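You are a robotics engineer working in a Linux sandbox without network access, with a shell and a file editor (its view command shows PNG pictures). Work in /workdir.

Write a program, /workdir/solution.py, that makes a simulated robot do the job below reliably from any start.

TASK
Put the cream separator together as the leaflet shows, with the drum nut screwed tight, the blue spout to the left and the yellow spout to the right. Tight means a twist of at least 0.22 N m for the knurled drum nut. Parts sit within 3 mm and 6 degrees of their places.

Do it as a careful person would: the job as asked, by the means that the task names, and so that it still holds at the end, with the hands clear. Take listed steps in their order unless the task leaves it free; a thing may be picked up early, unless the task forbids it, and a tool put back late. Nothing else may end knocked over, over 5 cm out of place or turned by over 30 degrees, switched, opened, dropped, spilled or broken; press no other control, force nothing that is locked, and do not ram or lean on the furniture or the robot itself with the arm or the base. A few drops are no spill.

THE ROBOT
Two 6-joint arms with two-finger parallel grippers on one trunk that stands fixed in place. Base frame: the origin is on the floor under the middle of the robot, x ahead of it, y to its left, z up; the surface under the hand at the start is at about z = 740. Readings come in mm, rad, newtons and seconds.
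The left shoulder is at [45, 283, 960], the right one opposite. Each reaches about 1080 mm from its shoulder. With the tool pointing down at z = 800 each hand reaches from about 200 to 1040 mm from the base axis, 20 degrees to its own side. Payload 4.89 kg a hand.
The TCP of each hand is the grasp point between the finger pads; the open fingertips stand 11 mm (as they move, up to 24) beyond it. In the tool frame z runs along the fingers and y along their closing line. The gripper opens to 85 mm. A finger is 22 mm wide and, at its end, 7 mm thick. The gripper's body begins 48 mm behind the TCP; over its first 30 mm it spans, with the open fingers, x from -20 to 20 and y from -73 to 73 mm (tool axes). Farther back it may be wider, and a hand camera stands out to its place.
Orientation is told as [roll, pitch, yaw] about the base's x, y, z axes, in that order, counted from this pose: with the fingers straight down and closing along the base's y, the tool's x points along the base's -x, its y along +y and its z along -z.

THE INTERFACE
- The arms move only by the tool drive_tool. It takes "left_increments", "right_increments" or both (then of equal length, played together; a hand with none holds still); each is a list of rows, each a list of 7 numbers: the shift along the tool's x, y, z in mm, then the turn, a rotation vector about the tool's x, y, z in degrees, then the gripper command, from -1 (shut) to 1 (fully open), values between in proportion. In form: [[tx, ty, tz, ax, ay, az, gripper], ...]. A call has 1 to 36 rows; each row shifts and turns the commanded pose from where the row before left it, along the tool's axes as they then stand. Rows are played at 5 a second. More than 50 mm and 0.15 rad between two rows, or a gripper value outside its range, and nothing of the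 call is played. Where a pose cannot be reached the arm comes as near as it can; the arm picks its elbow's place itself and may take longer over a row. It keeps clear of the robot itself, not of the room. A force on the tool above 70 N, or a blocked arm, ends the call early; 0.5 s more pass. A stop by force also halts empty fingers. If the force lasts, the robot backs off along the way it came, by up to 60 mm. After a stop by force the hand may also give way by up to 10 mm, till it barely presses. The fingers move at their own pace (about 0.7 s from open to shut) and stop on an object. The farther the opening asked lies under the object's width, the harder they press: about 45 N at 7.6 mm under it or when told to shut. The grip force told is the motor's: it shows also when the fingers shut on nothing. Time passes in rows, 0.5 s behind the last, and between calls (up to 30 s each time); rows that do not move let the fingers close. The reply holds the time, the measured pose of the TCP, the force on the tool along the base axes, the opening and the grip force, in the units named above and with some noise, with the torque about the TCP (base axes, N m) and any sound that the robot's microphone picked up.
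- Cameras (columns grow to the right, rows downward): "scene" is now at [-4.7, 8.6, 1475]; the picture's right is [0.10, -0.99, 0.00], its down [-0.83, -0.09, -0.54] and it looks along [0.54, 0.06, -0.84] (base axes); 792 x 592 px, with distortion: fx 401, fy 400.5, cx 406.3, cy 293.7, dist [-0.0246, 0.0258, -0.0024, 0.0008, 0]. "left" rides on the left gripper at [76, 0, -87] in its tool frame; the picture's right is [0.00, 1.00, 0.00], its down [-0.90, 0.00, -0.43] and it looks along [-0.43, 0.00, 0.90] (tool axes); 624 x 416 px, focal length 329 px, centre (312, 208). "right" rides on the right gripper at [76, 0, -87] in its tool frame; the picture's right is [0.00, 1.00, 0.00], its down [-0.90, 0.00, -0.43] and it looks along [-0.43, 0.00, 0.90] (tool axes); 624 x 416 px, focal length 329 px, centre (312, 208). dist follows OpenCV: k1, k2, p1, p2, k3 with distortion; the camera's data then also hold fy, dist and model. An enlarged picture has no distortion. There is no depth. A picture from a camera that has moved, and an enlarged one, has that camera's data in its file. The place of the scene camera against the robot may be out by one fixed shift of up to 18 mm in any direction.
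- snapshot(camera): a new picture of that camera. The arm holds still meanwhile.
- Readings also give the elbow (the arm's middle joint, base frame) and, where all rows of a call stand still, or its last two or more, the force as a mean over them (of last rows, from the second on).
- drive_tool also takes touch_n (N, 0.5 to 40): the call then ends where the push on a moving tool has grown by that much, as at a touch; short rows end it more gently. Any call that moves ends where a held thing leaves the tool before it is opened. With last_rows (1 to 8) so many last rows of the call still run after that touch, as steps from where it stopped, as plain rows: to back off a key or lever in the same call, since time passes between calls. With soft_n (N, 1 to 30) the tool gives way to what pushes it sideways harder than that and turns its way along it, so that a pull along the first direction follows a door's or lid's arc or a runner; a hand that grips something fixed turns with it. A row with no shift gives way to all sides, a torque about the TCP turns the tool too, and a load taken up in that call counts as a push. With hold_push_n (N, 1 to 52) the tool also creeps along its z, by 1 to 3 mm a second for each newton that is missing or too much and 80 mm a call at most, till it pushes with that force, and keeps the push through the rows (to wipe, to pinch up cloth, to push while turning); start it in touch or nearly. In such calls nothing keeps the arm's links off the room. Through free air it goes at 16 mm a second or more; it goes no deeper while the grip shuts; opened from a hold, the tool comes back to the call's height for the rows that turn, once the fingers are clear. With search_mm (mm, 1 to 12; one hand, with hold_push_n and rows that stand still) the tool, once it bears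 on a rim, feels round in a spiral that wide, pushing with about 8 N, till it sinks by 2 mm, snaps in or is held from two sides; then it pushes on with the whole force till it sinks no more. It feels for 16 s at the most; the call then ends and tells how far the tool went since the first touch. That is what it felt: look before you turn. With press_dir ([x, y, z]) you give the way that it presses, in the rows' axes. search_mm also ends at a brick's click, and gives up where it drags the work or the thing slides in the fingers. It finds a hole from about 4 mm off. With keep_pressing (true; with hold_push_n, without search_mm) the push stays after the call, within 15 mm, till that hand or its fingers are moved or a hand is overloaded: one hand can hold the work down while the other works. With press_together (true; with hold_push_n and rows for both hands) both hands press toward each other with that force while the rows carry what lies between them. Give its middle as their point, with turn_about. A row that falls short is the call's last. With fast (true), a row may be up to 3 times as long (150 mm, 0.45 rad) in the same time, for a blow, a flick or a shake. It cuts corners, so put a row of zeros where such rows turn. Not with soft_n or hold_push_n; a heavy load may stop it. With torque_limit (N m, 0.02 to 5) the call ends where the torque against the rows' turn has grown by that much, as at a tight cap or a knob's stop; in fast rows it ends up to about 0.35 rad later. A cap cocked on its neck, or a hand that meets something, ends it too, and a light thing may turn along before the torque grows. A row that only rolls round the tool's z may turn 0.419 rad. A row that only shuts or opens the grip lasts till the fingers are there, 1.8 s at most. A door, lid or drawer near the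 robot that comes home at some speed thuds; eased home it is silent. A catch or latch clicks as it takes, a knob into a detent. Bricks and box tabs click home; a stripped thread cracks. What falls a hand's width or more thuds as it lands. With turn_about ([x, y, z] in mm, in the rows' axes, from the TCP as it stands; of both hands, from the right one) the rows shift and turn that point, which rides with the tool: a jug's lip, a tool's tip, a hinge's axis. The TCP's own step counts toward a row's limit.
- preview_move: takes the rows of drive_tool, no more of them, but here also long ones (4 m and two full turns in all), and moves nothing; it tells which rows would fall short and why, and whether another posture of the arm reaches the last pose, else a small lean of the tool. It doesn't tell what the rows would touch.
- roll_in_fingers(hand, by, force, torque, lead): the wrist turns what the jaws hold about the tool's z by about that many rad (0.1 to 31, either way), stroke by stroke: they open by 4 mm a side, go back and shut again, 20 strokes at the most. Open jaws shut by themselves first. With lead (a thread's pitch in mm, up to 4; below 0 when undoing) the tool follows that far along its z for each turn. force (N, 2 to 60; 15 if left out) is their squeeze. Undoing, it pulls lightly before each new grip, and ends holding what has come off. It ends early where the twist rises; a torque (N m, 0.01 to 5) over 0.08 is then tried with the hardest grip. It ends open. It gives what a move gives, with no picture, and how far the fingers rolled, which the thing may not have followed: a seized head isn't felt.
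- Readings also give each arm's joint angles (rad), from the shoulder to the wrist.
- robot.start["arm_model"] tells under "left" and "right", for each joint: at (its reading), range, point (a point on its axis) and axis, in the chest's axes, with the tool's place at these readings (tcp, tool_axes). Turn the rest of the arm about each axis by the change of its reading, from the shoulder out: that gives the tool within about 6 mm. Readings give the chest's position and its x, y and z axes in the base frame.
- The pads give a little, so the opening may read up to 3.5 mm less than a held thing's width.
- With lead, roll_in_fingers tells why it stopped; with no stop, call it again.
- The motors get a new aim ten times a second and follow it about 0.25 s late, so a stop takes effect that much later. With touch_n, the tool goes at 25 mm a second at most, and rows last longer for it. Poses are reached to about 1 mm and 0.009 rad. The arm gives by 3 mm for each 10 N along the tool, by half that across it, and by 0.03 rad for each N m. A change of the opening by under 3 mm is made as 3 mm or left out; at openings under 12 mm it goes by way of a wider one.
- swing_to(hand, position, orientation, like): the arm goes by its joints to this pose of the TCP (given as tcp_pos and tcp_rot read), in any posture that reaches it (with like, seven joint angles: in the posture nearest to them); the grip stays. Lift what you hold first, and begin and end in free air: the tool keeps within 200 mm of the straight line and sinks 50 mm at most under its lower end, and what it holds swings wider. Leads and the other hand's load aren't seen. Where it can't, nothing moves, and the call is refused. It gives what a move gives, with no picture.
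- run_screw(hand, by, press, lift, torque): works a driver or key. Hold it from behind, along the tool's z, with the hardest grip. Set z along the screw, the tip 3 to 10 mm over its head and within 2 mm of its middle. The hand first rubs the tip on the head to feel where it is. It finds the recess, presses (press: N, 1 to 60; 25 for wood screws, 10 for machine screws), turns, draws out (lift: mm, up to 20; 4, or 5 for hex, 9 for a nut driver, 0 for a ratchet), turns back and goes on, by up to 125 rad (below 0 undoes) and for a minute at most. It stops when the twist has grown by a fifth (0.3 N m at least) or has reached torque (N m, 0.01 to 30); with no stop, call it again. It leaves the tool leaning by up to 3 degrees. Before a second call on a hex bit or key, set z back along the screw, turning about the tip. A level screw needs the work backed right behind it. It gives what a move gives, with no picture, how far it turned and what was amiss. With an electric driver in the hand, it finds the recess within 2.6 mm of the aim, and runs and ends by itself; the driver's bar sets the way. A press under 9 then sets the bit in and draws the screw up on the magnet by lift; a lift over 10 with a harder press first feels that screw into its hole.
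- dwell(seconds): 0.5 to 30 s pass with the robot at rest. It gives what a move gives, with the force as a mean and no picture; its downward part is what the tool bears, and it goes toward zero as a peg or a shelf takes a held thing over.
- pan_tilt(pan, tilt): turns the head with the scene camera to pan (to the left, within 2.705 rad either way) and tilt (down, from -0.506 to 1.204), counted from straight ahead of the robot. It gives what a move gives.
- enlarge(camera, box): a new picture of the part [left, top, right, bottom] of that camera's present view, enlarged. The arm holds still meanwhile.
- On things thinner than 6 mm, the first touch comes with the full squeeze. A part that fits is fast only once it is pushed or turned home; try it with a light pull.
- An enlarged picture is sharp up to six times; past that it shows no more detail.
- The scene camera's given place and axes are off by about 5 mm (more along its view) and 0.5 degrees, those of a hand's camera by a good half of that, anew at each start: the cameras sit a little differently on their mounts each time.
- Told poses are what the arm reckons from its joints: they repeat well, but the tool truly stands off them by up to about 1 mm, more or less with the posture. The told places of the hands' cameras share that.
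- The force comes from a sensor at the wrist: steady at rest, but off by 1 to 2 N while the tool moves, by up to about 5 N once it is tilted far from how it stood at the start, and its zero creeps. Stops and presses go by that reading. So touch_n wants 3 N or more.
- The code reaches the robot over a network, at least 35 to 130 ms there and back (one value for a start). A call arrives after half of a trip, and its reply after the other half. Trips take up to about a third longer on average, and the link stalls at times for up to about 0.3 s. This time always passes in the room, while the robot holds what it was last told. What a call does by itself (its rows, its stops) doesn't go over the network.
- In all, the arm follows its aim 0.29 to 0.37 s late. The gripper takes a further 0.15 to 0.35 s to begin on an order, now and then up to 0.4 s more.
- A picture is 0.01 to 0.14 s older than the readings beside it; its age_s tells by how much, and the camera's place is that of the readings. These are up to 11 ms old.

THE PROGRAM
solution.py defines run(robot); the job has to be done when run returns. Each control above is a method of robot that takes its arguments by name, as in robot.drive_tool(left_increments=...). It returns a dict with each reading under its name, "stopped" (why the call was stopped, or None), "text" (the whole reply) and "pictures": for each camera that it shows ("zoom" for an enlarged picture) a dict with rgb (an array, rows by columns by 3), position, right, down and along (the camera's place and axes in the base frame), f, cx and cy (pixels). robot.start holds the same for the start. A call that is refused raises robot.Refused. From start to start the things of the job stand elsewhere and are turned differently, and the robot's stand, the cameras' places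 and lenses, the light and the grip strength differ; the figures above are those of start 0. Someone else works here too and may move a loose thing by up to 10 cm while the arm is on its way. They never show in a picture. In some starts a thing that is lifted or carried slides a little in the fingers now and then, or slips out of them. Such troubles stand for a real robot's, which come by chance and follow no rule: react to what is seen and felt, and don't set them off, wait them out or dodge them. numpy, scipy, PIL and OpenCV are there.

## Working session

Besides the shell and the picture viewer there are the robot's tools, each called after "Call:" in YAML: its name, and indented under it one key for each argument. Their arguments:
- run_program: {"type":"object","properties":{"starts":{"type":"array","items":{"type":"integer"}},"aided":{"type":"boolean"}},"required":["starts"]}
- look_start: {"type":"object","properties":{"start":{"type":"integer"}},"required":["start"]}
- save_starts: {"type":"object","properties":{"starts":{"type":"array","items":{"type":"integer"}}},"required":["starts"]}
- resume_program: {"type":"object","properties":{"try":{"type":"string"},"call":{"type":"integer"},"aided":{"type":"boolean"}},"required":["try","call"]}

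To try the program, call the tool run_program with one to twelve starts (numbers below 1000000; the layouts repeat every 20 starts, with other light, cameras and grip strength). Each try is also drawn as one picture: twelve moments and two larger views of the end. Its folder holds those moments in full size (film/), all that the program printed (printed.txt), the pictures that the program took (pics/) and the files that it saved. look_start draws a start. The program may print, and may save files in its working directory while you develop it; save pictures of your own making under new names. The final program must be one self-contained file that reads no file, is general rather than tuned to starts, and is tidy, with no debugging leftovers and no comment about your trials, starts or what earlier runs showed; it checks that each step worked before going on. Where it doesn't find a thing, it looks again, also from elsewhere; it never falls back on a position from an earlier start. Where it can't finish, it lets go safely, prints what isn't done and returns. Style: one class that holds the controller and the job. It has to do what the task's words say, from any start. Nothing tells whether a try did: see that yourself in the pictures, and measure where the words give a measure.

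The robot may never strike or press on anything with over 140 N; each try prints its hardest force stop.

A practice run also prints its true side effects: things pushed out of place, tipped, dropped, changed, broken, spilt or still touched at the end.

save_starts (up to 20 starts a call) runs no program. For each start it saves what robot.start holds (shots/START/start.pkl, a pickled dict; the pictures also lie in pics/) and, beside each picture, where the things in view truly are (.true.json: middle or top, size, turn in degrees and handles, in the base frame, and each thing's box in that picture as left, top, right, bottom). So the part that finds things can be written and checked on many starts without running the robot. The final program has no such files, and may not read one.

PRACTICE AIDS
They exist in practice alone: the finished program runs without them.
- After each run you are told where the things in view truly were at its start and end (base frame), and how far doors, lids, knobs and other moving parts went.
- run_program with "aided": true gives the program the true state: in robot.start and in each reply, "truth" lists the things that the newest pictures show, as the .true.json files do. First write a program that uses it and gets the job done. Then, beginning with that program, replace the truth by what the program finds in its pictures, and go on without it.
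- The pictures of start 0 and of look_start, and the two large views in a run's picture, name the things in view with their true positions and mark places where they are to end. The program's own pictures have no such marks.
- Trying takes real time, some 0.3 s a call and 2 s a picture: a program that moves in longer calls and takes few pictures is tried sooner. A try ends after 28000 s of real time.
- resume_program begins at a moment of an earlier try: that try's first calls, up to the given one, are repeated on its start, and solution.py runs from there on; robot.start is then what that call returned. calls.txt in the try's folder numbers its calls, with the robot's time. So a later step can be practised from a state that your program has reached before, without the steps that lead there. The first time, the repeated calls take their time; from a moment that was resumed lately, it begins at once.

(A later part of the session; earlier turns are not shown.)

```bash
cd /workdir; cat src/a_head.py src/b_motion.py
```

```text
"""Assembles a cream separator with two arms, guided by the hand cameras and by touch.

Every part is a body of revolution. Its pose is the middle of its foot (pos) and a rotation (rot)
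whose z is the part's axis and whose x points along its tube, notches or lugs. Lengths are in mm,
angles in degrees.
"""
from collections import Counter
from functools import cache
from itertools import product
from types import SimpleNamespace as Record

import cv2
import numpy as np
from scipy.ndimage import (distance_transform_edt, gaussian_filter, gaussian_filter1d, label,
                           maximum_filter)
from scipy.optimize import least_squares
from scipy.spatial.transform import Rotation

TABLE = 740.0
UP = np.array([0.0, 0.0, 1.0])
LEVEL = np.eye(3)
TOOL_DOWN = np.diag([-1.0, 1.0, -1.0])
CAMERA_PLACE = np.array([76.0, 0.0, -86.5])
CAMERA_AXES = np.array([[0, 1, 0], [-0.9026, 0, -0.4305], [-0.4305, 0, 0.9026]]).T
PICTURE = np.array([624, 416])
SHOULDER = np.array([60.0, 420.0, 960.0])
UPPER_ARM = 425
FOREARM = 392
WALL_GAP = 95
SIDE = {'left': 1, 'right': -1}
NEAR = (2, 2, 1, 0, 0, 0)
SURVEY_SHIFTS = (0, 60, -50)
# Where a hand's camera looks at the motor from: distance, yaw, tilt and offset to the side.
STANDS = [(200, -80, 5, 0), (260, 0, -25, -60), (200, 80, 5, 0), (200, 0, 15, 45),
          (200, -45, -10, 0), (200, 45, -10, 0), (300, 0, 0, 60)]

# Colours against the table's, as logarithms (brightness, red over green, blue over green),
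# and how far each may stray.
COLOURS = {
    'cloth': ((0.0, 0.0, 0.0), (0.4, 0.07, 0.09)),
    'white': ((0.6, 0.07, 0.12), (0.22, 0.12, 0.15)),
    'dark': ((-0.8, 0.05, 0.12), (0.35, 0.15, 0.2)),
    'steel': ((0.1, 0.08, 0.05), (0.6, 0.16, 0.25)),
    'blue': ((-0.55, -0.45, 0.55), (0.4, 0.2, 0.2)),
    'yellow': ((-0.2, 0.3, -1.1), (0.45, 0.15, 0.4)),
    'brass': ((0.2, 0.25, -0.6), (0.5, 0.2, 0.5)),
    'orange': ((0.1, 0.65, -0.5), (0.4, 0.2, 0.3)),
    'red': ((0.0, 0.8, -0.05), (0.4, 0.2, 0.2)),
    'green': ((-0.6, -0.6, -0.2), (0.4, 0.17, 0.17)),
}

# body: the outline of the half section as (radius, height). rings: its edges that a picture shows.
# tints: rings of known colour. bar: (radius, height, half width) along the tube, lugs or notches.
# rests: the heights over the table at which it may lie. plain: how well its rings match in a good
# picture. The most distinct parts come first.
PARTS = {
    'motor': Record(
        body=[(0, 0), (77, 0), (77, 22), (63.7, 72), (63.7, 104), (61.3, 104), (61.3, 66),
              (48.7, 66), (48.7, 74), (0, 74)],
        rings=[(63.5, 104), (61.3, 104), (48.5, 74)], tints=[(30, 74, 'dark')],
        bar=[(43, 80, 3.3), (44.5, 80, 3.3), (46, 80, 3.3)], rests=[0], plain=0.85),
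    'bowl': Record(
        body=[(0, 0), (25, 0), (25, 7), (65, 22), (85, 50), (91, 82), (87.5, 82), (82, 50),
              (63, 25), (25, 10), (10.7, 10), (10.7, 26.5), (8.6, 26.5), (8.6, 3), (0, 3)],
        rings=[(91.1, 82), (87.6, 82), (10.8, 26.5), (8.5, 26.5)], tints=[(63, 25, 'steel')],
        bar=[], rests=[0], plain=0.85),
    'blue spout': Record(
        body=[(0, 0), (61, 0), (63.7, 6), (63.7, 52), (61.4, 52), (61.4, 30), (45, 35),
              (26.7, 74), (24.1, 74), (24.1, 5), (0, 5)],
        rings=[(63.5, 52), (61.4, 52), (26.8, 74), (24.2, 74)], tints=[(36, 54, 'blue')],
        bar=[(85, 35.5, 8.6), (100, 33, 7.9), (113, 31, 7.3)], rests=[0], plain=0.85),
    'yellow spout': Record(
        body=[(0, 0), (61, 0), (63.7, 6), (63.7, 32), (61.4, 32), (61.4, 10), (45, 15),
              (26.7, 46), (24.1, 46), (24.1, 5), (0, 5)],
        rings=[(63.5, 32), (61.4, 32), (26.8, 46), (24.2, 46)], tints=[(36, 31, 'yellow')],
        bar=[(85, 16.5, 8.6), (100, 14, 7.9), (113, 12, 7.3)], rests=[0], plain=0.85),
    'chamber': Record(
        body=[(58.5, 0), (60.5, 0), (60.5, 6), (64, 6), (64, 8.5), (28.7, 30.7), (28.7, 62),
              (26.7, 62), (26.7, 33), (0, 33), (0, 28), (27, 28), (58.5, 8)],
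        rings=[(63.9, 7.5), (28.7, 62), (26.6, 62)], tints=[(46, 19.5, 'white')],
        bar=[], rests=[0], plain=0.85),
    'base': Record(
        body=[(0, 0), (46.8, 0), (46.8, 8), (32, 8), (32, 11), (15, 11), (15, 29.5), (11.8, 29.5),
              (11.8, 105), (10.3, 105.5), (10.3, 117.5), (9.2, 119), (0, 119)],
        rings=[(46.8, 8), (31.9, 11), (9.3, 119), (6.9, 119)], tints=[(40, 8, 'steel')],
        bar=[(43, 8, 4.2), (44.3, 8, 4.2), (45.6, 8, 4.2)], rests=[0], plain=0.75),
    'hood': Record(
        body=[(37, 0), (38.7, 0), (38.7, 51), (17, 80), (17, 91), (15.8, 92), (12.3, 92),
              (12.3, 80), (37, 50)],
        rings=[(15.9, 92), (12.3, 92), (38.6, 51), (38.7, 0.5)], tints=[(28, 66, 'steel')],
        bar=[], rests=[0], plain=0.65),
    'seal': Record(
        body=[(33.7, 0), (37.7, 0), (38.5, 1), (38.5, 5), (37.7, 6), (33.7, 6), (32.8, 5),
              (32.8, 1)],
        rings=[(38.5, 5), (32.8, 5), (38.5, 1), (32.8, 1), (37.7, 6), (33.7, 6)],
        tints=[(35.7, 6, 'red')], bar=[], rests=[16, 0], plain=0.75),
    'float': Record(
        body=[(0, 0), (20, 0), (22, 2), (22, 12.4), (19.8, 14), (6.5, 14), (6.5, 23), (5.6, 24),
              (0, 24)],
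        rings=[(21.8, 12), (21.8, 2), (19.8, 14), (5.5, 24)], tints=[(15, 14, 'orange')],
        bar=[], rests=[0], plain=0.85),
    'parting disc': Record(
        body=[(30, 0), (31, 0), (15.4, 21), (15.4, 30), (12.3, 30), (12.3, 21)],
        rings=[(15.4, 30), (12.3, 30), (30.8, 0.3)], tints=[(23, 11, 'green')],
        bar=[], rests=[0], plain=0.85),
    'disc': Record(
        body=[(28, 0), (29.3, 0), (15.4, 19), (15.4, 27), (12.3, 27), (12.3, 19)],
        rings=[(15.4, 27), (12.3, 27), (28.9, 0.3)], tints=[(22, 10.5, 'steel')],
        bar=[], rests=[0], plain=0.85),
    'nut': Record(
        body=[(11.4, 0), (17.9, 0), (18.5, 1), (18.5, 13), (17.9, 14), (11.4, 14)],
        rings=[(17.9, 14), (11.4, 14), (18.5, 0.7), (11.4, 0)], tints=[(15, 14, 'brass')],
        bar=[], rests=[0], plain=0.85),
    'stopper': Record(
        body=[(0, 1), (5.5, 1), (7, 3), (7, 17), (10, 17), (10, 19.5), (4.9, 23.5), (4.9, 80),
              (9, 80), (10.8, 82), (10.8, 97.5), (9, 99.5), (0, 99.5)],
        rings=[(10.8, 97.5), (10.8, 82), (10, 19.5), (7, 3)],
        tints=[(6, 100, 'dark'), (8, 22.5, 'dark')], bar=[], rests=[6], plain=0.55),
}

# The usual grip. height: of the fingertips over the part's foot. wall: the radius of the wall that
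# is pinched, or 0 for a grip across the axis. tilts: of the tool. width, opening, release: the
# fingers' gap on the part, before and after.
# For a part that is hemmed in or has fallen over: other grips as (wall, height, width), and leans
# at which it may be left on the table: first those from which it rights itself, then its side.
GRIPS = {
    'base': Record(height=84, wall=0, tilts=[0], width=24, opening=46, release=42,
                   others=[(0, 45, 24), (0, 70, 24)], leans=[0, 15, 30]),
    'seal': Record(height=0.6, wall=35.6, tilts=[-50], width=5.5, opening=17, release=13,
                   others=[(35.6, 4, 5.5)], leans=[0, 15, 30, 45]),
    'disc': Record(height=20.5, wall=0, tilts=[0], width=30.5, opening=48, release=42,
                   others=[(0, 23.5, 30.5), (0, 0.5, 58)], leans=[0, 15, 30, 45, 117]),
    'parting disc': Record(height=22.5, wall=0, tilts=[0], width=30.5, opening=48, release=42,
                           others=[(0, 26, 30.5), (0, 0.5, 61.5)], leans=[0, 15, 30, 45, 117]),
    'hood': Record(height=82.5, wall=0, tilts=[0], width=34, opening=52, release=46,
                   others=[(0, 87, 34), (0, 40, 77)], leans=[0, 15, 25, 90]),
    'nut': Record(height=2, wall=0, tilts=[0], width=37.4, opening=54, release=54,
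                  others=[(0, 7, 37.4)], leans=[0, 15, 30, 45, 90]),
    'blue spout': Record(height=41, wall=62.5, tilts=[0], width=4, opening=17, release=14,
                         others=[(62.5, 46, 4), (62.5, 10, 4)], leans=[0, 15, 30, 45]),
    'yellow spout': Record(height=21, wall=62.5, tilts=[0], width=4, opening=17, release=14,
                           others=[(62.5, 26, 4), (60, 2, 4)], leans=[0, 15, 30, 45, 60]),
    'chamber': Record(height=42, wall=0, tilts=[0, -15, 15], width=57.5, opening=74, release=70,
                      others=[(0, 50, 57.5)], leans=[0, 15, 30, 45, 123]),
    'float': Record(height=16, wall=0, tilts=[0, -12, 12], width=12.8, opening=28, release=17,
                    others=[(0, 20, 12.8), (0, 7, 44)], leans=[0, 15, 30, 45]),
    'bowl': Record(height=14, wall=0, tilts=[0], width=21, opening=38, release=34,
                   others=[(0, 21, 21), (88.5, 74, 4)], leans=[0, 15]),
    'stopper': Record(height=80, wall=0, tilts=[0], width=22, opening=42, release=38,
                      others=[(0, 90, 22), (0, 62, 9.8)], leans=[0]),
}

# In the finished separator. height: of the part's foot over the table. on: the part that centres
# it. shows: the least evidence in a picture that it is there. lean: the most when it is seated.
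SEATS = {
    'base': Record(height=74, on='motor', shows=0.6, lean=1.5),
    'seal': Record(height=82, on='base', shows=0.28, lean=1.6),
    'disc': Record(height=86.5, on='base', shows=0.5, lean=3.0),
    'parting disc': Record(height=135, on='base', shows=0.14, lean=3.0),
    'hood': Record(height=88, on='base', shows=0.75, lean=2.0),
    'nut': Record(height=180, on='base', shows=0.5, lean=3.5),
    'blue spout': Record(height=98, on='motor', shows=0.35, lean=1.1),
    'yellow spout': Record(height=144, on='motor', shows=0.4, lean=1.1),
    'chamber': Record(height=170, on='motor', shows=0.35, lean=1.8),
    'float': Record(height=201, on='chamber', shows=0.24, lean=3.5),
    'bowl': Record(height=224, on='motor', shows=0.6, lean=1.8),
    'stopper': Record(height=233, on='bowl', shows=0.8, lean=3.5),
}
DISC_PITCH = 8.0
NUT_TRAVEL = 6.0
NUT_TORQUE = 0.35
TIME_ALLOWED = 3000
ORDER = ['base', 'seal'] + ['disc'] * 6 + ['parting disc', 'hood', 'nut', 'blue spout',
                                           'yellow spout', 'chamber', 'float', 'bowl', 'stopper']


class SeparatorJob:
    def __init__(self, robot):
        self.robot = robot
        self.state = robot.start
        self.aim = {hand: self.pose(hand) for hand in SIDE}
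        self.opening = {hand: 85.0 for hand in SIDE}
        self.offsets = {hand: np.zeros(6) for hand in SIDE}
        self.axis = {hand: np.zeros(2) for hand in SIDE}
        self.cloth = {}
        self.edges_of_table = None
        self.leaflet = None
        self.board = []
        self.loose = []
        self.stack = []
        self.mistaken = []
        self.missed = []
        self.hand = None
        self.hold = None
        self.load = None
        self.tight = False

    # ------------------------------------------------------------------ moving

    def call(self, control, **arguments):
        try:
            reply = getattr(self.robot, control)(**arguments)
        except self.robot.Refused as error:
            raise RuntimeError(f'{control} was refused ({error})') from error
        if 'left_tcp_pos' in reply:
            self.state = reply
        return reply

    def pose(self, hand):
        rot = Rotation.from_euler('xyz', self.state[hand + '_tcp_rot']).as_matrix() @ TOOL_DOWN
        return np.array(self.state[hand + '_tcp_pos'], float), rot

    @staticmethod
    def yaw(rot):
        return np.degrees(np.arctan2(-rot[0, 1], rot[1, 1]))

    def path(self, start, goals, pace):
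        """Poses at most a row apart through the goals; the wrist never turns through the back."""
        poses = []
        for goal in goals:
            yaws = self.yaw(start[1]), self.yaw(goal[1])
            first, last = self.turn('z', -yaws[0]) @ start[1], self.turn('z', -yaws[1]) @ goal[1]
            swing = Rotation.from_matrix(first.T @ last).as_rotvec()
            angle = np.radians(abs(yaws[1] - yaws[0])) + np.linalg.norm(swing)
            count = int(np.ceil(max(np.linalg.norm(goal[0] - start[0]) / pace, angle / 0.145, 0.5)))
            for share in np.arange(1, count + 1) / count:
                rot = self.turn('z', np.interp(share, (0, 1), yaws)) @ first
                poses.append((start[0] + share * (goal[0] - start[0]),
                              rot @ Rotation.from_rotvec(share * swing).as_matrix()))
            start = goal
        return poses

    def rows(self, hand, start, poses):
        rows = []
        for pos, rot in poses:
            spin = np.degrees(Rotation.from_matrix(start[1].T @ rot).as_rotvec())
            row = np.r_[(pos - start[0]) @ start[1], spin, self.opening[hand] / 42.5 - 1]
            rows.append(row.tolist())
            start = pos, rot
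        return rows

    def drive(self, paths, **options):
        """Plays poses for one or both hands. Tells why it stopped early, or None."""
        length = max(map(len, paths.values()))
        paths = {hand: poses + poses[-1:] * (length - len(poses)) for hand, poses in paths.items()}
        for first in range(0, length, 36):
            pieces = {hand: poses[first:first + 36] for hand, poses in paths.items()}
            rows = {hand + '_increments': self.rows(hand, self.aim[hand], poses)
                    for hand, poses in pieces.items()}
            stopped = self.call('drive_tool', **rows, **options)['stopped']
            for hand, poses in pieces.items():
                self.aim[hand] = self.pose(hand) if stopped or 'soft_n' in options else poses[-1]
            if stopped:
                return stopped
        return None

    def move(self, goals, pace=45):
        """Moves hands through free air: goals holds a list of poses for each."""
        paths = {hand: self.path(self.aim[hand], poses, pace) + poses[-1:]
                 for hand, poses in goals.items()}
        stopped = self.drive(paths)
        if stopped:
            raise RuntimeError(stopped)
        for hand in goals:
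            # The aim is known only by reckoning, so it is drawn toward the readings.
            (aim, aim_rot), (pos, rot) = self.aim[hand], self.pose(hand)
            if np.linalg.norm(pos - aim) > 8:
                self.aim[hand] = pos, rot
                raise RuntimeError(f'the {hand} arm fell short')
            error = Rotation.from_matrix(rot @ aim_rot.T).as_rotvec()
            self.aim[hand] = (aim + 0.4 * (pos - aim),
                              Rotation.from_rotvec(0.4 * error).as_matrix() @ aim_rot)

    def feel(self, hand, pos, rot, gentle=0.0, **options):
        """Moves until it gets there or touches something; the last stretch (mm) goes gently."""
        way = pos - self.aim[hand][0]
        near = pos - way * min(gentle / max(np.linalg.norm(way), 1e-6), 1), rot
        poses = self.path(self.aim[hand], [near], 5) + self.path(near, [(pos, rot)], 2)
        return self.drive({hand: poses}, touch_n=6, **options)

    def grip(self, hand, opening):
        self.opening[hand] = opening
        self.drive({hand: [self.aim[hand]]})
        return self.state[hand + '_width']

    def reachable(self, hand, goals):
        start, poses = self.aim[hand], []
        for goal in goals:
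            leg = self.path(start, [goal], 60)
            poses += leg[::-1][::6][::-1]
            start = goal
        rows = self.rows(hand, self.aim[hand], poses)
        return 'every row is in reach' in self.call('preview_move', **{hand + '_increments': rows})

    # ------------------------------------------------------------------ keeping clear

    @cache
    def hand_balls(self, opening):
        """The gripper and its camera as balls (x, y, z, radius) in the tool frame."""
        balls = [(0, 0, -88, 40), (0, 0, -150, 44), (0, 0, -242, 60), (60, 0, -105, 15),
                 (85, 0, -97, 20), (-48, 0, -102, 24)]
        for box in self.finger_boxes(opening):
            radius = np.diff(box).min() / 2
            lines = [np.linspace(low + radius, high - radius, round((high - low) / radius / 1.4))
                     for low, high in box]
            finger = [(*p, radius) for p in product(*lines)] + [(*p, 0) for p in product(*box)]
            balls += [(x, side * y, z, r) for x, y, z, r in finger for side in (1, -1)]
        return np.array(balls)

    @cache
    def part_balls(self, name):
        """A part's surface as balls in its own frame."""
        body = np.array(PARTS[name].body)
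        outline = np.vstack([np.linspace(a, b, int(np.linalg.norm(b - a) / 15) + 1, endpoint=False)
                             for a, b in zip(body, np.roll(body, -1, 0))])
        points = np.vstack([self.circle(r, z, np.linspace(0, 360, 4 * int(r / 9 + 2) + 1))
                            for r, z in outline])
        tube = [(r, 0, z, half) for r, z, half in PARTS[name].bar if 'spout' in name]
        return np.vstack([np.c_[points, np.zeros(len(points))], *tube])

    @staticmethod
    def placed(balls, pos, rot):
        return np.c_[pos + balls[:, :3] @ rot.T, balls[:, 3]]

    def surface(self, thing):
        return self.placed(self.part_balls(thing.name), thing.pos, thing.rot)

    @staticmethod
    def arm(hand, pos, rot):
        """The wrist and forearm as balls, and how far (mm) the arm is from its limits of reach."""
        side, wrist = SIDE[hand], pos - 242 * rot[:, 2]
        shoulder = SHOULDER * [1, side, 1]
        out = (wrist - shoulder)[:2]
        bearing = np.arctan2(out[1], out[0]) + side * np.arcsin(134 / max(np.hypot(*out), 135))
        across = np.array([-np.sin(bearing), np.cos(bearing), 0])
        inward = np.cross(across, rot[:, 2])
        joint = wrist + 100 * inward / np.linalg.norm(inward)
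        heel = joint + 127 * side * across
        span = np.linalg.norm(heel - shoulder)
        bend = np.arccos(np.clip((FOREARM ** 2 + span ** 2 - UPPER_ARM ** 2) / (2 * FOREARM * span),
                                 -1, 1))
        forearm = Rotation.from_rotvec(bend * across).apply((shoulder - heel) / span)
        balls = [(*joint, 60), (*heel, 60)] + [(*heel + up * forearm, 45) for up in (100, 190)]
        return np.array(balls), min(span - 155, UPPER_ARM + FOREARM - span - 5)

    def sweep(self, hand, poses, opening, held=None):
        """The balls of a hand, its arm and what it holds at each pose."""
        own = self.hand_balls(round(opening))
        if held is not None:
            own = np.vstack([own, self.surface(held)])
        return np.array([np.vstack([self.placed(own, *pose), self.arm(hand, *pose)[0]])
                         for pose in poses])

    def distance(self, thing, points):
        """How far points are from a part."""
        local = (points - thing.pos) @ thing.rot
        gaps = self.outside(thing.name, local)
        if 'spout' in thing.name:
            radii, heights, _ = np.transpose(PARTS[thing.name].bar)
            along = np.clip(local[..., 0], 60, 115)
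            tube = np.stack([along, 0 * along, np.interp(along, radii, heights)], -1)
            gaps = np.minimum(gaps, np.linalg.norm(local - tube, axis=-1) - 9)
        return gaps

    def gaps(self, balls, things, board=True):
        """For each set of balls the least gap to the things, the leaflet and the drying board."""
        points = balls[..., :3]
        x, y, z = np.moveaxis(points - TABLE * UP, -1, 0)
        gaps = [np.full(x.shape, 500.0)] + [self.distance(thing, points) for thing in things]
        if self.leaflet:
            front, right, left = self.leaflet
            face = 0.96 * (front - 10 - x) + 0.27 * z
            gaps.append(np.max([face, right - y, y - left, z - 270], 0))
        if board:
            gaps += [np.maximum(np.hypot(x - u, y - v) - 52, z - 18) for u, v in self.board]
        return (np.min(gaps, 0) - balls[..., 3]).min(-1)

    @staticmethod
    def over_table(balls):
        return (balls[..., 2] - balls[..., 3]).min(-1) - TABLE

    def clearance(self, hand, poses, opening, things, board=True):
        """The least gap of a hand at these poses to things, walls and the limits of its reach.

        Only the fingers may come close to the table.
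        """
        balls = self.sweep(hand, poses, opening)
        if self.over_table(balls).min() < 0.3:
            return -1
        x, y, _, radius = balls.T
        _, back, right, left = self.edges_of_table
        walls = np.min([back + 20 - x, y - right + WALL_GAP, left + WALL_GAP - y], 0) - radius
        return min(self.gaps(balls, things, board).min(), walls.min(),
                   self.over_table(balls[balls[..., 3] > 12]),
                   *(self.arm(hand, *pose)[1] for pose in poses))

    @staticmethod
    def carried(held, pose):
        """Where a part that is held (its pose in the tool frame) is at a pose of the tool."""
        return Record(name=held.name, pos=pose[0] + pose[1] @ held.pos, rot=pose[1] @ held.rot)

    @staticmethod
    def in_tool(thing, pose):
        pos, rot = pose
        return Record(name=thing.name, pos=(thing.pos - pos) @ rot, rot=rot.T @ thing.rot)

    def route(self, hand, goal):
        """A way over everything to a pose; a part is carried no higher than it has to be."""
        start, held = self.aim[hand], self.load if hand == self.hand else None
        level = (min if held else max)(start[0][2], goal[0][2])
        ends = [(np.r_[pos[:2], level], rot) for pos, rot in (start, goal)]
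        poses = ends[:1] + self.path(ends[0], ends[1:], 30)
        opening = self.state[hand + '_width']
        balls = self.sweep(hand, poses, opening if held else max(opening, self.opening[hand]), held)
        rises = np.zeros(len(poses))
        for _ in range(40):
            raised = balls + rises[:, None, None] * [0, 0, 1, 0]
            gaps = np.minimum(self.gaps(raised, self.stack + self.loose), self.over_table(raised))
            if gaps.min() > 14:
                break
            rises = self.hill(np.maximum(rises, maximum_filter((rises + 10) * (gaps <= 14), 3)))
        rises[[0, -1]] = np.maximum(rises[[0, -1]], [start[0][2] - level, goal[0][2] - level])
        rises = self.hill(rises)
        corners = np.r_[True, np.diff(rises, 2) != 0, True]
        return [(pos + rise * UP, rot) for (pos, rot), rise, corner in zip(poses, rises, corners)
                if corner] + [goal]

    @staticmethod
    def hill(heights):
        """A profile with its dips filled."""
        highest = np.maximum.accumulate
        return np.minimum(highest(heights), highest(heights[::-1])[::-1])

    def travel(self, hand, pos, rot, opening=None):
        if opening is not None:
            self.opening[hand] = opening
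        self.move({hand: self.route(hand, (pos, rot))}, 35 if self.load else 45)

    def park(self, hand):
        pos = np.array([430.0, 370 * SIDE[hand], 1100])
        if np.linalg.norm(self.aim[hand][0] - pos) > 20:
            self.travel(hand, pos, self.tool(), 85)

    def use(self, hand):
        """Takes the other hand out of the way."""
        self.park('right' if hand == 'left' else 'left')
        self.hand = hand
```

```bash
cd /workdir; cat src/f_plan.py
```

```text
    # ------------------------------------------------------------------ planning

    def seats(self, name):
        """The poses in which a part may end up in the separator."""
        support = next(thing for thing in self.stack if thing.name == SEATS[name].on)
        pos = np.r_[self.axis[self.hand] + 0.6 * support.off, TABLE + SEATS[name].height]
        if name == 'disc':
            pos[2] += DISC_PITCH * sum(thing.name == name for thing in self.stack)
        facing = self.heading(self.stack[0].rot)
        headings = {'base': [facing, facing + 180], 'blue spout': [facing / 2 + 135],
                    'yellow spout': [facing / 2 - 45]}.get(name, range(0, 360, 15))
        return [Record(name=name, pos=pos, rot=self.turn('z', heading)) for heading in headings]

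    def off_axis(self, thing):
        return np.linalg.norm((thing.pos - self.stack[0].pos)[:2])

    def astray(self, thing):
        """Whether a part sits about upright on the separator."""
        return self.off_axis(thing) < 15 and self.lean(thing.rot) < 25

    def usual_holds(self, name):
        """The grips in which a part is seated. A hold is the part's pose in the tool frame."""
        grip, holds = GRIPS[name], []
        for tilt, side in product(grip.tilts, (1, -1) if grip.wall else (0,)):
            rot = self.tool(0, tilt)
            corner = -11 * np.sign(tilt) * rot[:, 0] * (1 if grip.wall else UP)
            pos = [0, side * grip.wall, grip.height] + corner - self.tip(grip.width) * rot[:, 2]
            holds.append(Record(name=name, pos=-pos @ rot, rot=rot.T, tilt=tilt, side=side,
                                width=grip.width, opening=grip.opening, release=grip.release,
                                entry=(self.size(name)[1] - grip.height + 9) * rot[2],
                                usual=True, cost=abs(tilt) / 6))
        return holds

    @cache
    def other_holds(self, name):
        """Grips from all sides, wherever the fingers fit round the part."""
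        holds = []
        for (wall, height, width), tilt, off, depth, side in product(
                GRIPS[name].others, range(-180, 180, 15), (0, -7, 7), (11, 5), (1, -1)):
            rot, opening = self.tool(0, tilt), min(width + 16, 85)
            pos = [0, side * wall, height] - rot @ [off, 0, self.tip(width) - depth]
            hold = Record(name=name, pos=-pos @ rot, rot=rot.T, tilt=tilt, width=width,
                          side=side * np.sign(wall), opening=opening, release=opening,
                          entry=np.array([0, 0, -45.0]), usual=False,
                          cost=2 + abs(off) / 7 + (11 - depth) / 6)
            hands = [self.hand_balls(round(gap)) - [0, 0, back, 0] for gap, back in
                     ((width + 5, 0), (opening, 0), (opening, 15), (opening, 30), (opening, 45))]
            gaps = ((self.distance(hold, balls[:, :3]) - balls[:, 3]).min() for balls in hands)
            if (wall or side > 0) and all(gap > 0.5 for gap in gaps):
                holds.append(hold)
        return holds

    def landing(self, hold):
        """The least lean at which a hold can leave its part on the table, and the tool's tilt."""
        for lean, sense in product(GRIPS[hold.name].leans, (1, -1)):
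            tilt = self.wrap(hold.tilt - lean * sense * (np.sign(hold.tilt) or 1))
            if -80 <= tilt <= 50:
                part = self.carried(hold, (TABLE * UP, self.tool(0, tilt)))
                body = self.part_balls(hold.name)
                sink = self.over_table(self.placed(body[body[:, 3] == 0], part.pos, part.rot))
                balls = np.vstack([self.placed(self.hand_balls(round(gap)), (TABLE - sink) * UP,
                                               self.tool(0, tilt))
                                   for gap in (hold.width, hold.opening)])
                if self.over_table(balls) > 0.3 and self.over_table(balls[balls[:, 3] > 12]) > 7:
                    return lean, tilt
        return None

    @staticmethod
    def holding_at(held, thing):
        """The tool's pose that brings a held part to a pose."""
        rot = thing.rot @ held.rot.T
        return thing.pos - rot @ held.pos, rot

    def ways(self, thing, holds):
        """All ways to take a part in these holds, the plainest first."""
        axis, ways = thing.rot[:, 2], []
        frame = (self.turn('z', np.degrees(np.arctan2(axis[1], axis[0])))
                 @ self.turn('y', self.lean(thing.rot)))
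        away = np.r_[(thing.pos - self.stack[0].pos)[:2], 0]
        away /= max(np.linalg.norm(away), 1)
        for spin in range(0, 360, 15):
            turned = frame @ self.turn('z', spin)
            for hold in holds:
                rot = turned @ hold.rot.T
                lean, wall = self.lean(rot @ TOOL_DOWN), hold.side * rot[:, 1]
                on_tube = 'spout' in thing.name and wall @ thing.rot[:, 0] > 0.88
                # A seal that lies askew is pinched on its high side, where nothing is under it.
                slope = np.hypot(*axis[:2]) if thing.name == 'seal' else 0
                low = slope > 0.08 and wall[2] < 0.65 * slope
                if lean > 65 or abs(self.yaw(rot)) > 136 or on_tube or low:
                    continue
                cost = hold.cost + abs(self.yaw(rot)) / 60 + (lean / 25) ** 2 + 6 * abs(rot[2, 1])
                cost += 10 * sum(np.trace(rot.T @ missed) > 2.8 for missed in self.missed)
                cost -= 200 * wall[2] if slope else 0
                ways += [Record(hold=hold, rot=rot, out=away * out, cost=cost + out / 15, room={})
                         for out in ((0, 25, 55) if hold.usual else (0,))]
        return sorted(ways, key=lambda way: way.cost)

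    def approach(self, thing, way):
        """The tool's poses from the close look down to the grasp."""
        axis = way.rot @ way.hold.rot[:, 2]
        rot = Rotation.from_rotvec(np.cross(axis, thing.rot[:, 2])).as_matrix() @ way.rot
        pos = thing.pos - rot @ way.hold.pos
        over = pos + rot @ way.hold.entry
        hover = over + way.out + 12 * UP - (65 if way.hold.usual else 35) * rot[:, 2]
        return [(hover, rot), (over + way.out, rot), (over, rot), (pos, rot)]

    @staticmethod
    def escape(grasp, way, rise):
        pos, rot = grasp
        return [(pos + step, rot) for step in (8 * UP, 8 * UP + way.out, rise * UP + way.out)]

    def room(self, hand, thing, way):
        """The least gap to anything else while a part is taken in this way."""
        hold, poses = way.hold, self.approach(thing, way)
        others = [other for other in self.loose if other is not thing]
        others += [] if hold.usual and self.astray(thing) else self.stack
        # The drying board is avoided unless the part may lie on it or be propped up by it.
        board = self.bottom(thing) < TABLE + 3 and not 5 < self.lean(thing.rot) < 45
        gap = self.clearance(hand, poses[-1:], hold.width, others, board)
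        if gap > 0:
            down = self.path(poses[0], poses, 20)
            gap = min(gap, self.clearance(hand, down, hold.opening, others, board))
        if gap > 0:
            up = poses[-1:] + self.path(poses[-1], self.escape(poses[-1], way, 150), 12)
            lifted = self.gaps(self.sweep(hand, up, hold.width, self.in_tool(thing, poses[-1])),
                               others, board)
            # A part that lies against another one may stay that close to it.
            gap = gap if lifted.min() > lifted[0] - 2 else min(gap, lifted.min() + 3)
        return gap

    def onto_seat(self, hand, held, hold, yaw):
        """The handiest pose of the tool that seats a held part, or None."""
        poses = [self.holding_at(held, seat) for seat in self.seats(held.name)]
        others = [thing for thing in self.loose if not self.astray(thing)]
        others += [] if hold.usual else self.stack
        for pose in sorted(poses, key=lambda pose: abs(self.yaw(pose[1]) - yaw / 2)):
            if abs(self.yaw(pose[1])) < 140 and self.clearance(hand, [pose], 50, others) > 5:
                return pose
        return None

    def onto_table(self, hand, held, hold, yaw):
        """A pose of the tool that leaves a held part on a free spot of the table, or None."""
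        front, _, right, left = self.edges_of_table
        spots = np.array([(x, y, TABLE + 10, 0) for x in np.arange(front + 110, 660, 20)
                          for y in np.arange(right + 150, left - 150, 20)])
        others = self.stack + self.loose
        free = self.gaps(spots[:, None], others) - max(self.size(held.name))
        merit = (np.minimum(free, 55) - 0.04 * abs(spots[:, 1] - 260 * SIDE[hand])
                 - 0.08 * abs(spots[:, 0] - 470))
        yaws = sorted(range(-135, 136, 15), key=lambda option: abs(option - yaw))
        for spot, option in product(spots[np.argsort(-merit)[:45:3], :3], yaws):
            rot = self.tool(option, self.landing(hold)[1])
            part = self.carried(held, (spot, rot))
            pos = 2 * spot - self.middle(part)
            pos[2] = spot[2] + TABLE - self.bottom(part)
            poses = [(pos, rot), (pos + rot @ hold.entry, rot), (pos + 60 * UP, rot)]
            loaded = self.sweep(hand, poses[::2], hold.width, held)
            if (self.clearance(hand, poses, hold.opening, others) > 6
                    and self.gaps(loaded, others).min() > 8):
                return pos, rot
        return None

    def plan(self, thing, holds, onto):
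        """Chooses a way to take a part so that it gets onto its target, and frees a hand for it."""
        divide = 40 - 90 * SIDE.get(self.hand, 0)
        hands = sorted(SIDE, key=lambda hand: SIDE[hand] * (divide - thing.pos[1]))
        ways, tries = self.ways(thing, holds), 0
        for margin, hand, way in product((14, 7, 2), hands, ways):
            if hand not in way.room:
                way.room[hand] = self.room(hand, thing, way)
            if way.room[hand] < margin:
                continue
            way.room[hand], tries = -1, tries + 1
            poses = self.approach(thing, way)
            release = onto(hand, self.in_tool(thing, poses[-1]), way.hold, self.yaw(way.rot))
            if release is not None:
                self.use(hand)
                high = [(pos + 130 * UP, rot) for pos, rot in (poses[-1], release)]
                if self.reachable(hand, high[:1] + poses + high + [release]):
                    return way
            if tries > 80:
                break
        return None

    def plan_seating(self, thing):
        """A way to take a part straight to its seat, or None."""
        holds = self.usual_holds(thing.name) if self.lean(thing.rot) < 25 else []
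        if thing.name == 'stopper':
            holds += [hold for hold in self.other_holds('stopper') if abs(hold.tilt) <= 60]
        return self.plan(thing, holds, self.onto_seat)

    def plan_shift(self, thing):
        """A way to move a part to a free spot that leaves it more upright, or None."""
        holds = []
        for hold in self.usual_holds(thing.name) + self.other_holds(thing.name):
            landing = self.landing(hold)
            if landing and landing[0] < max(self.lean(thing.rot) - 25, 1):
                extra = min(landing[0], 70) / 8 + (landing[1] / 40) ** 2
                holds.append(Record(**{**vars(hold), 'cost': hold.cost + extra}))
        return self.plan(thing, holds, self.onto_table)
```

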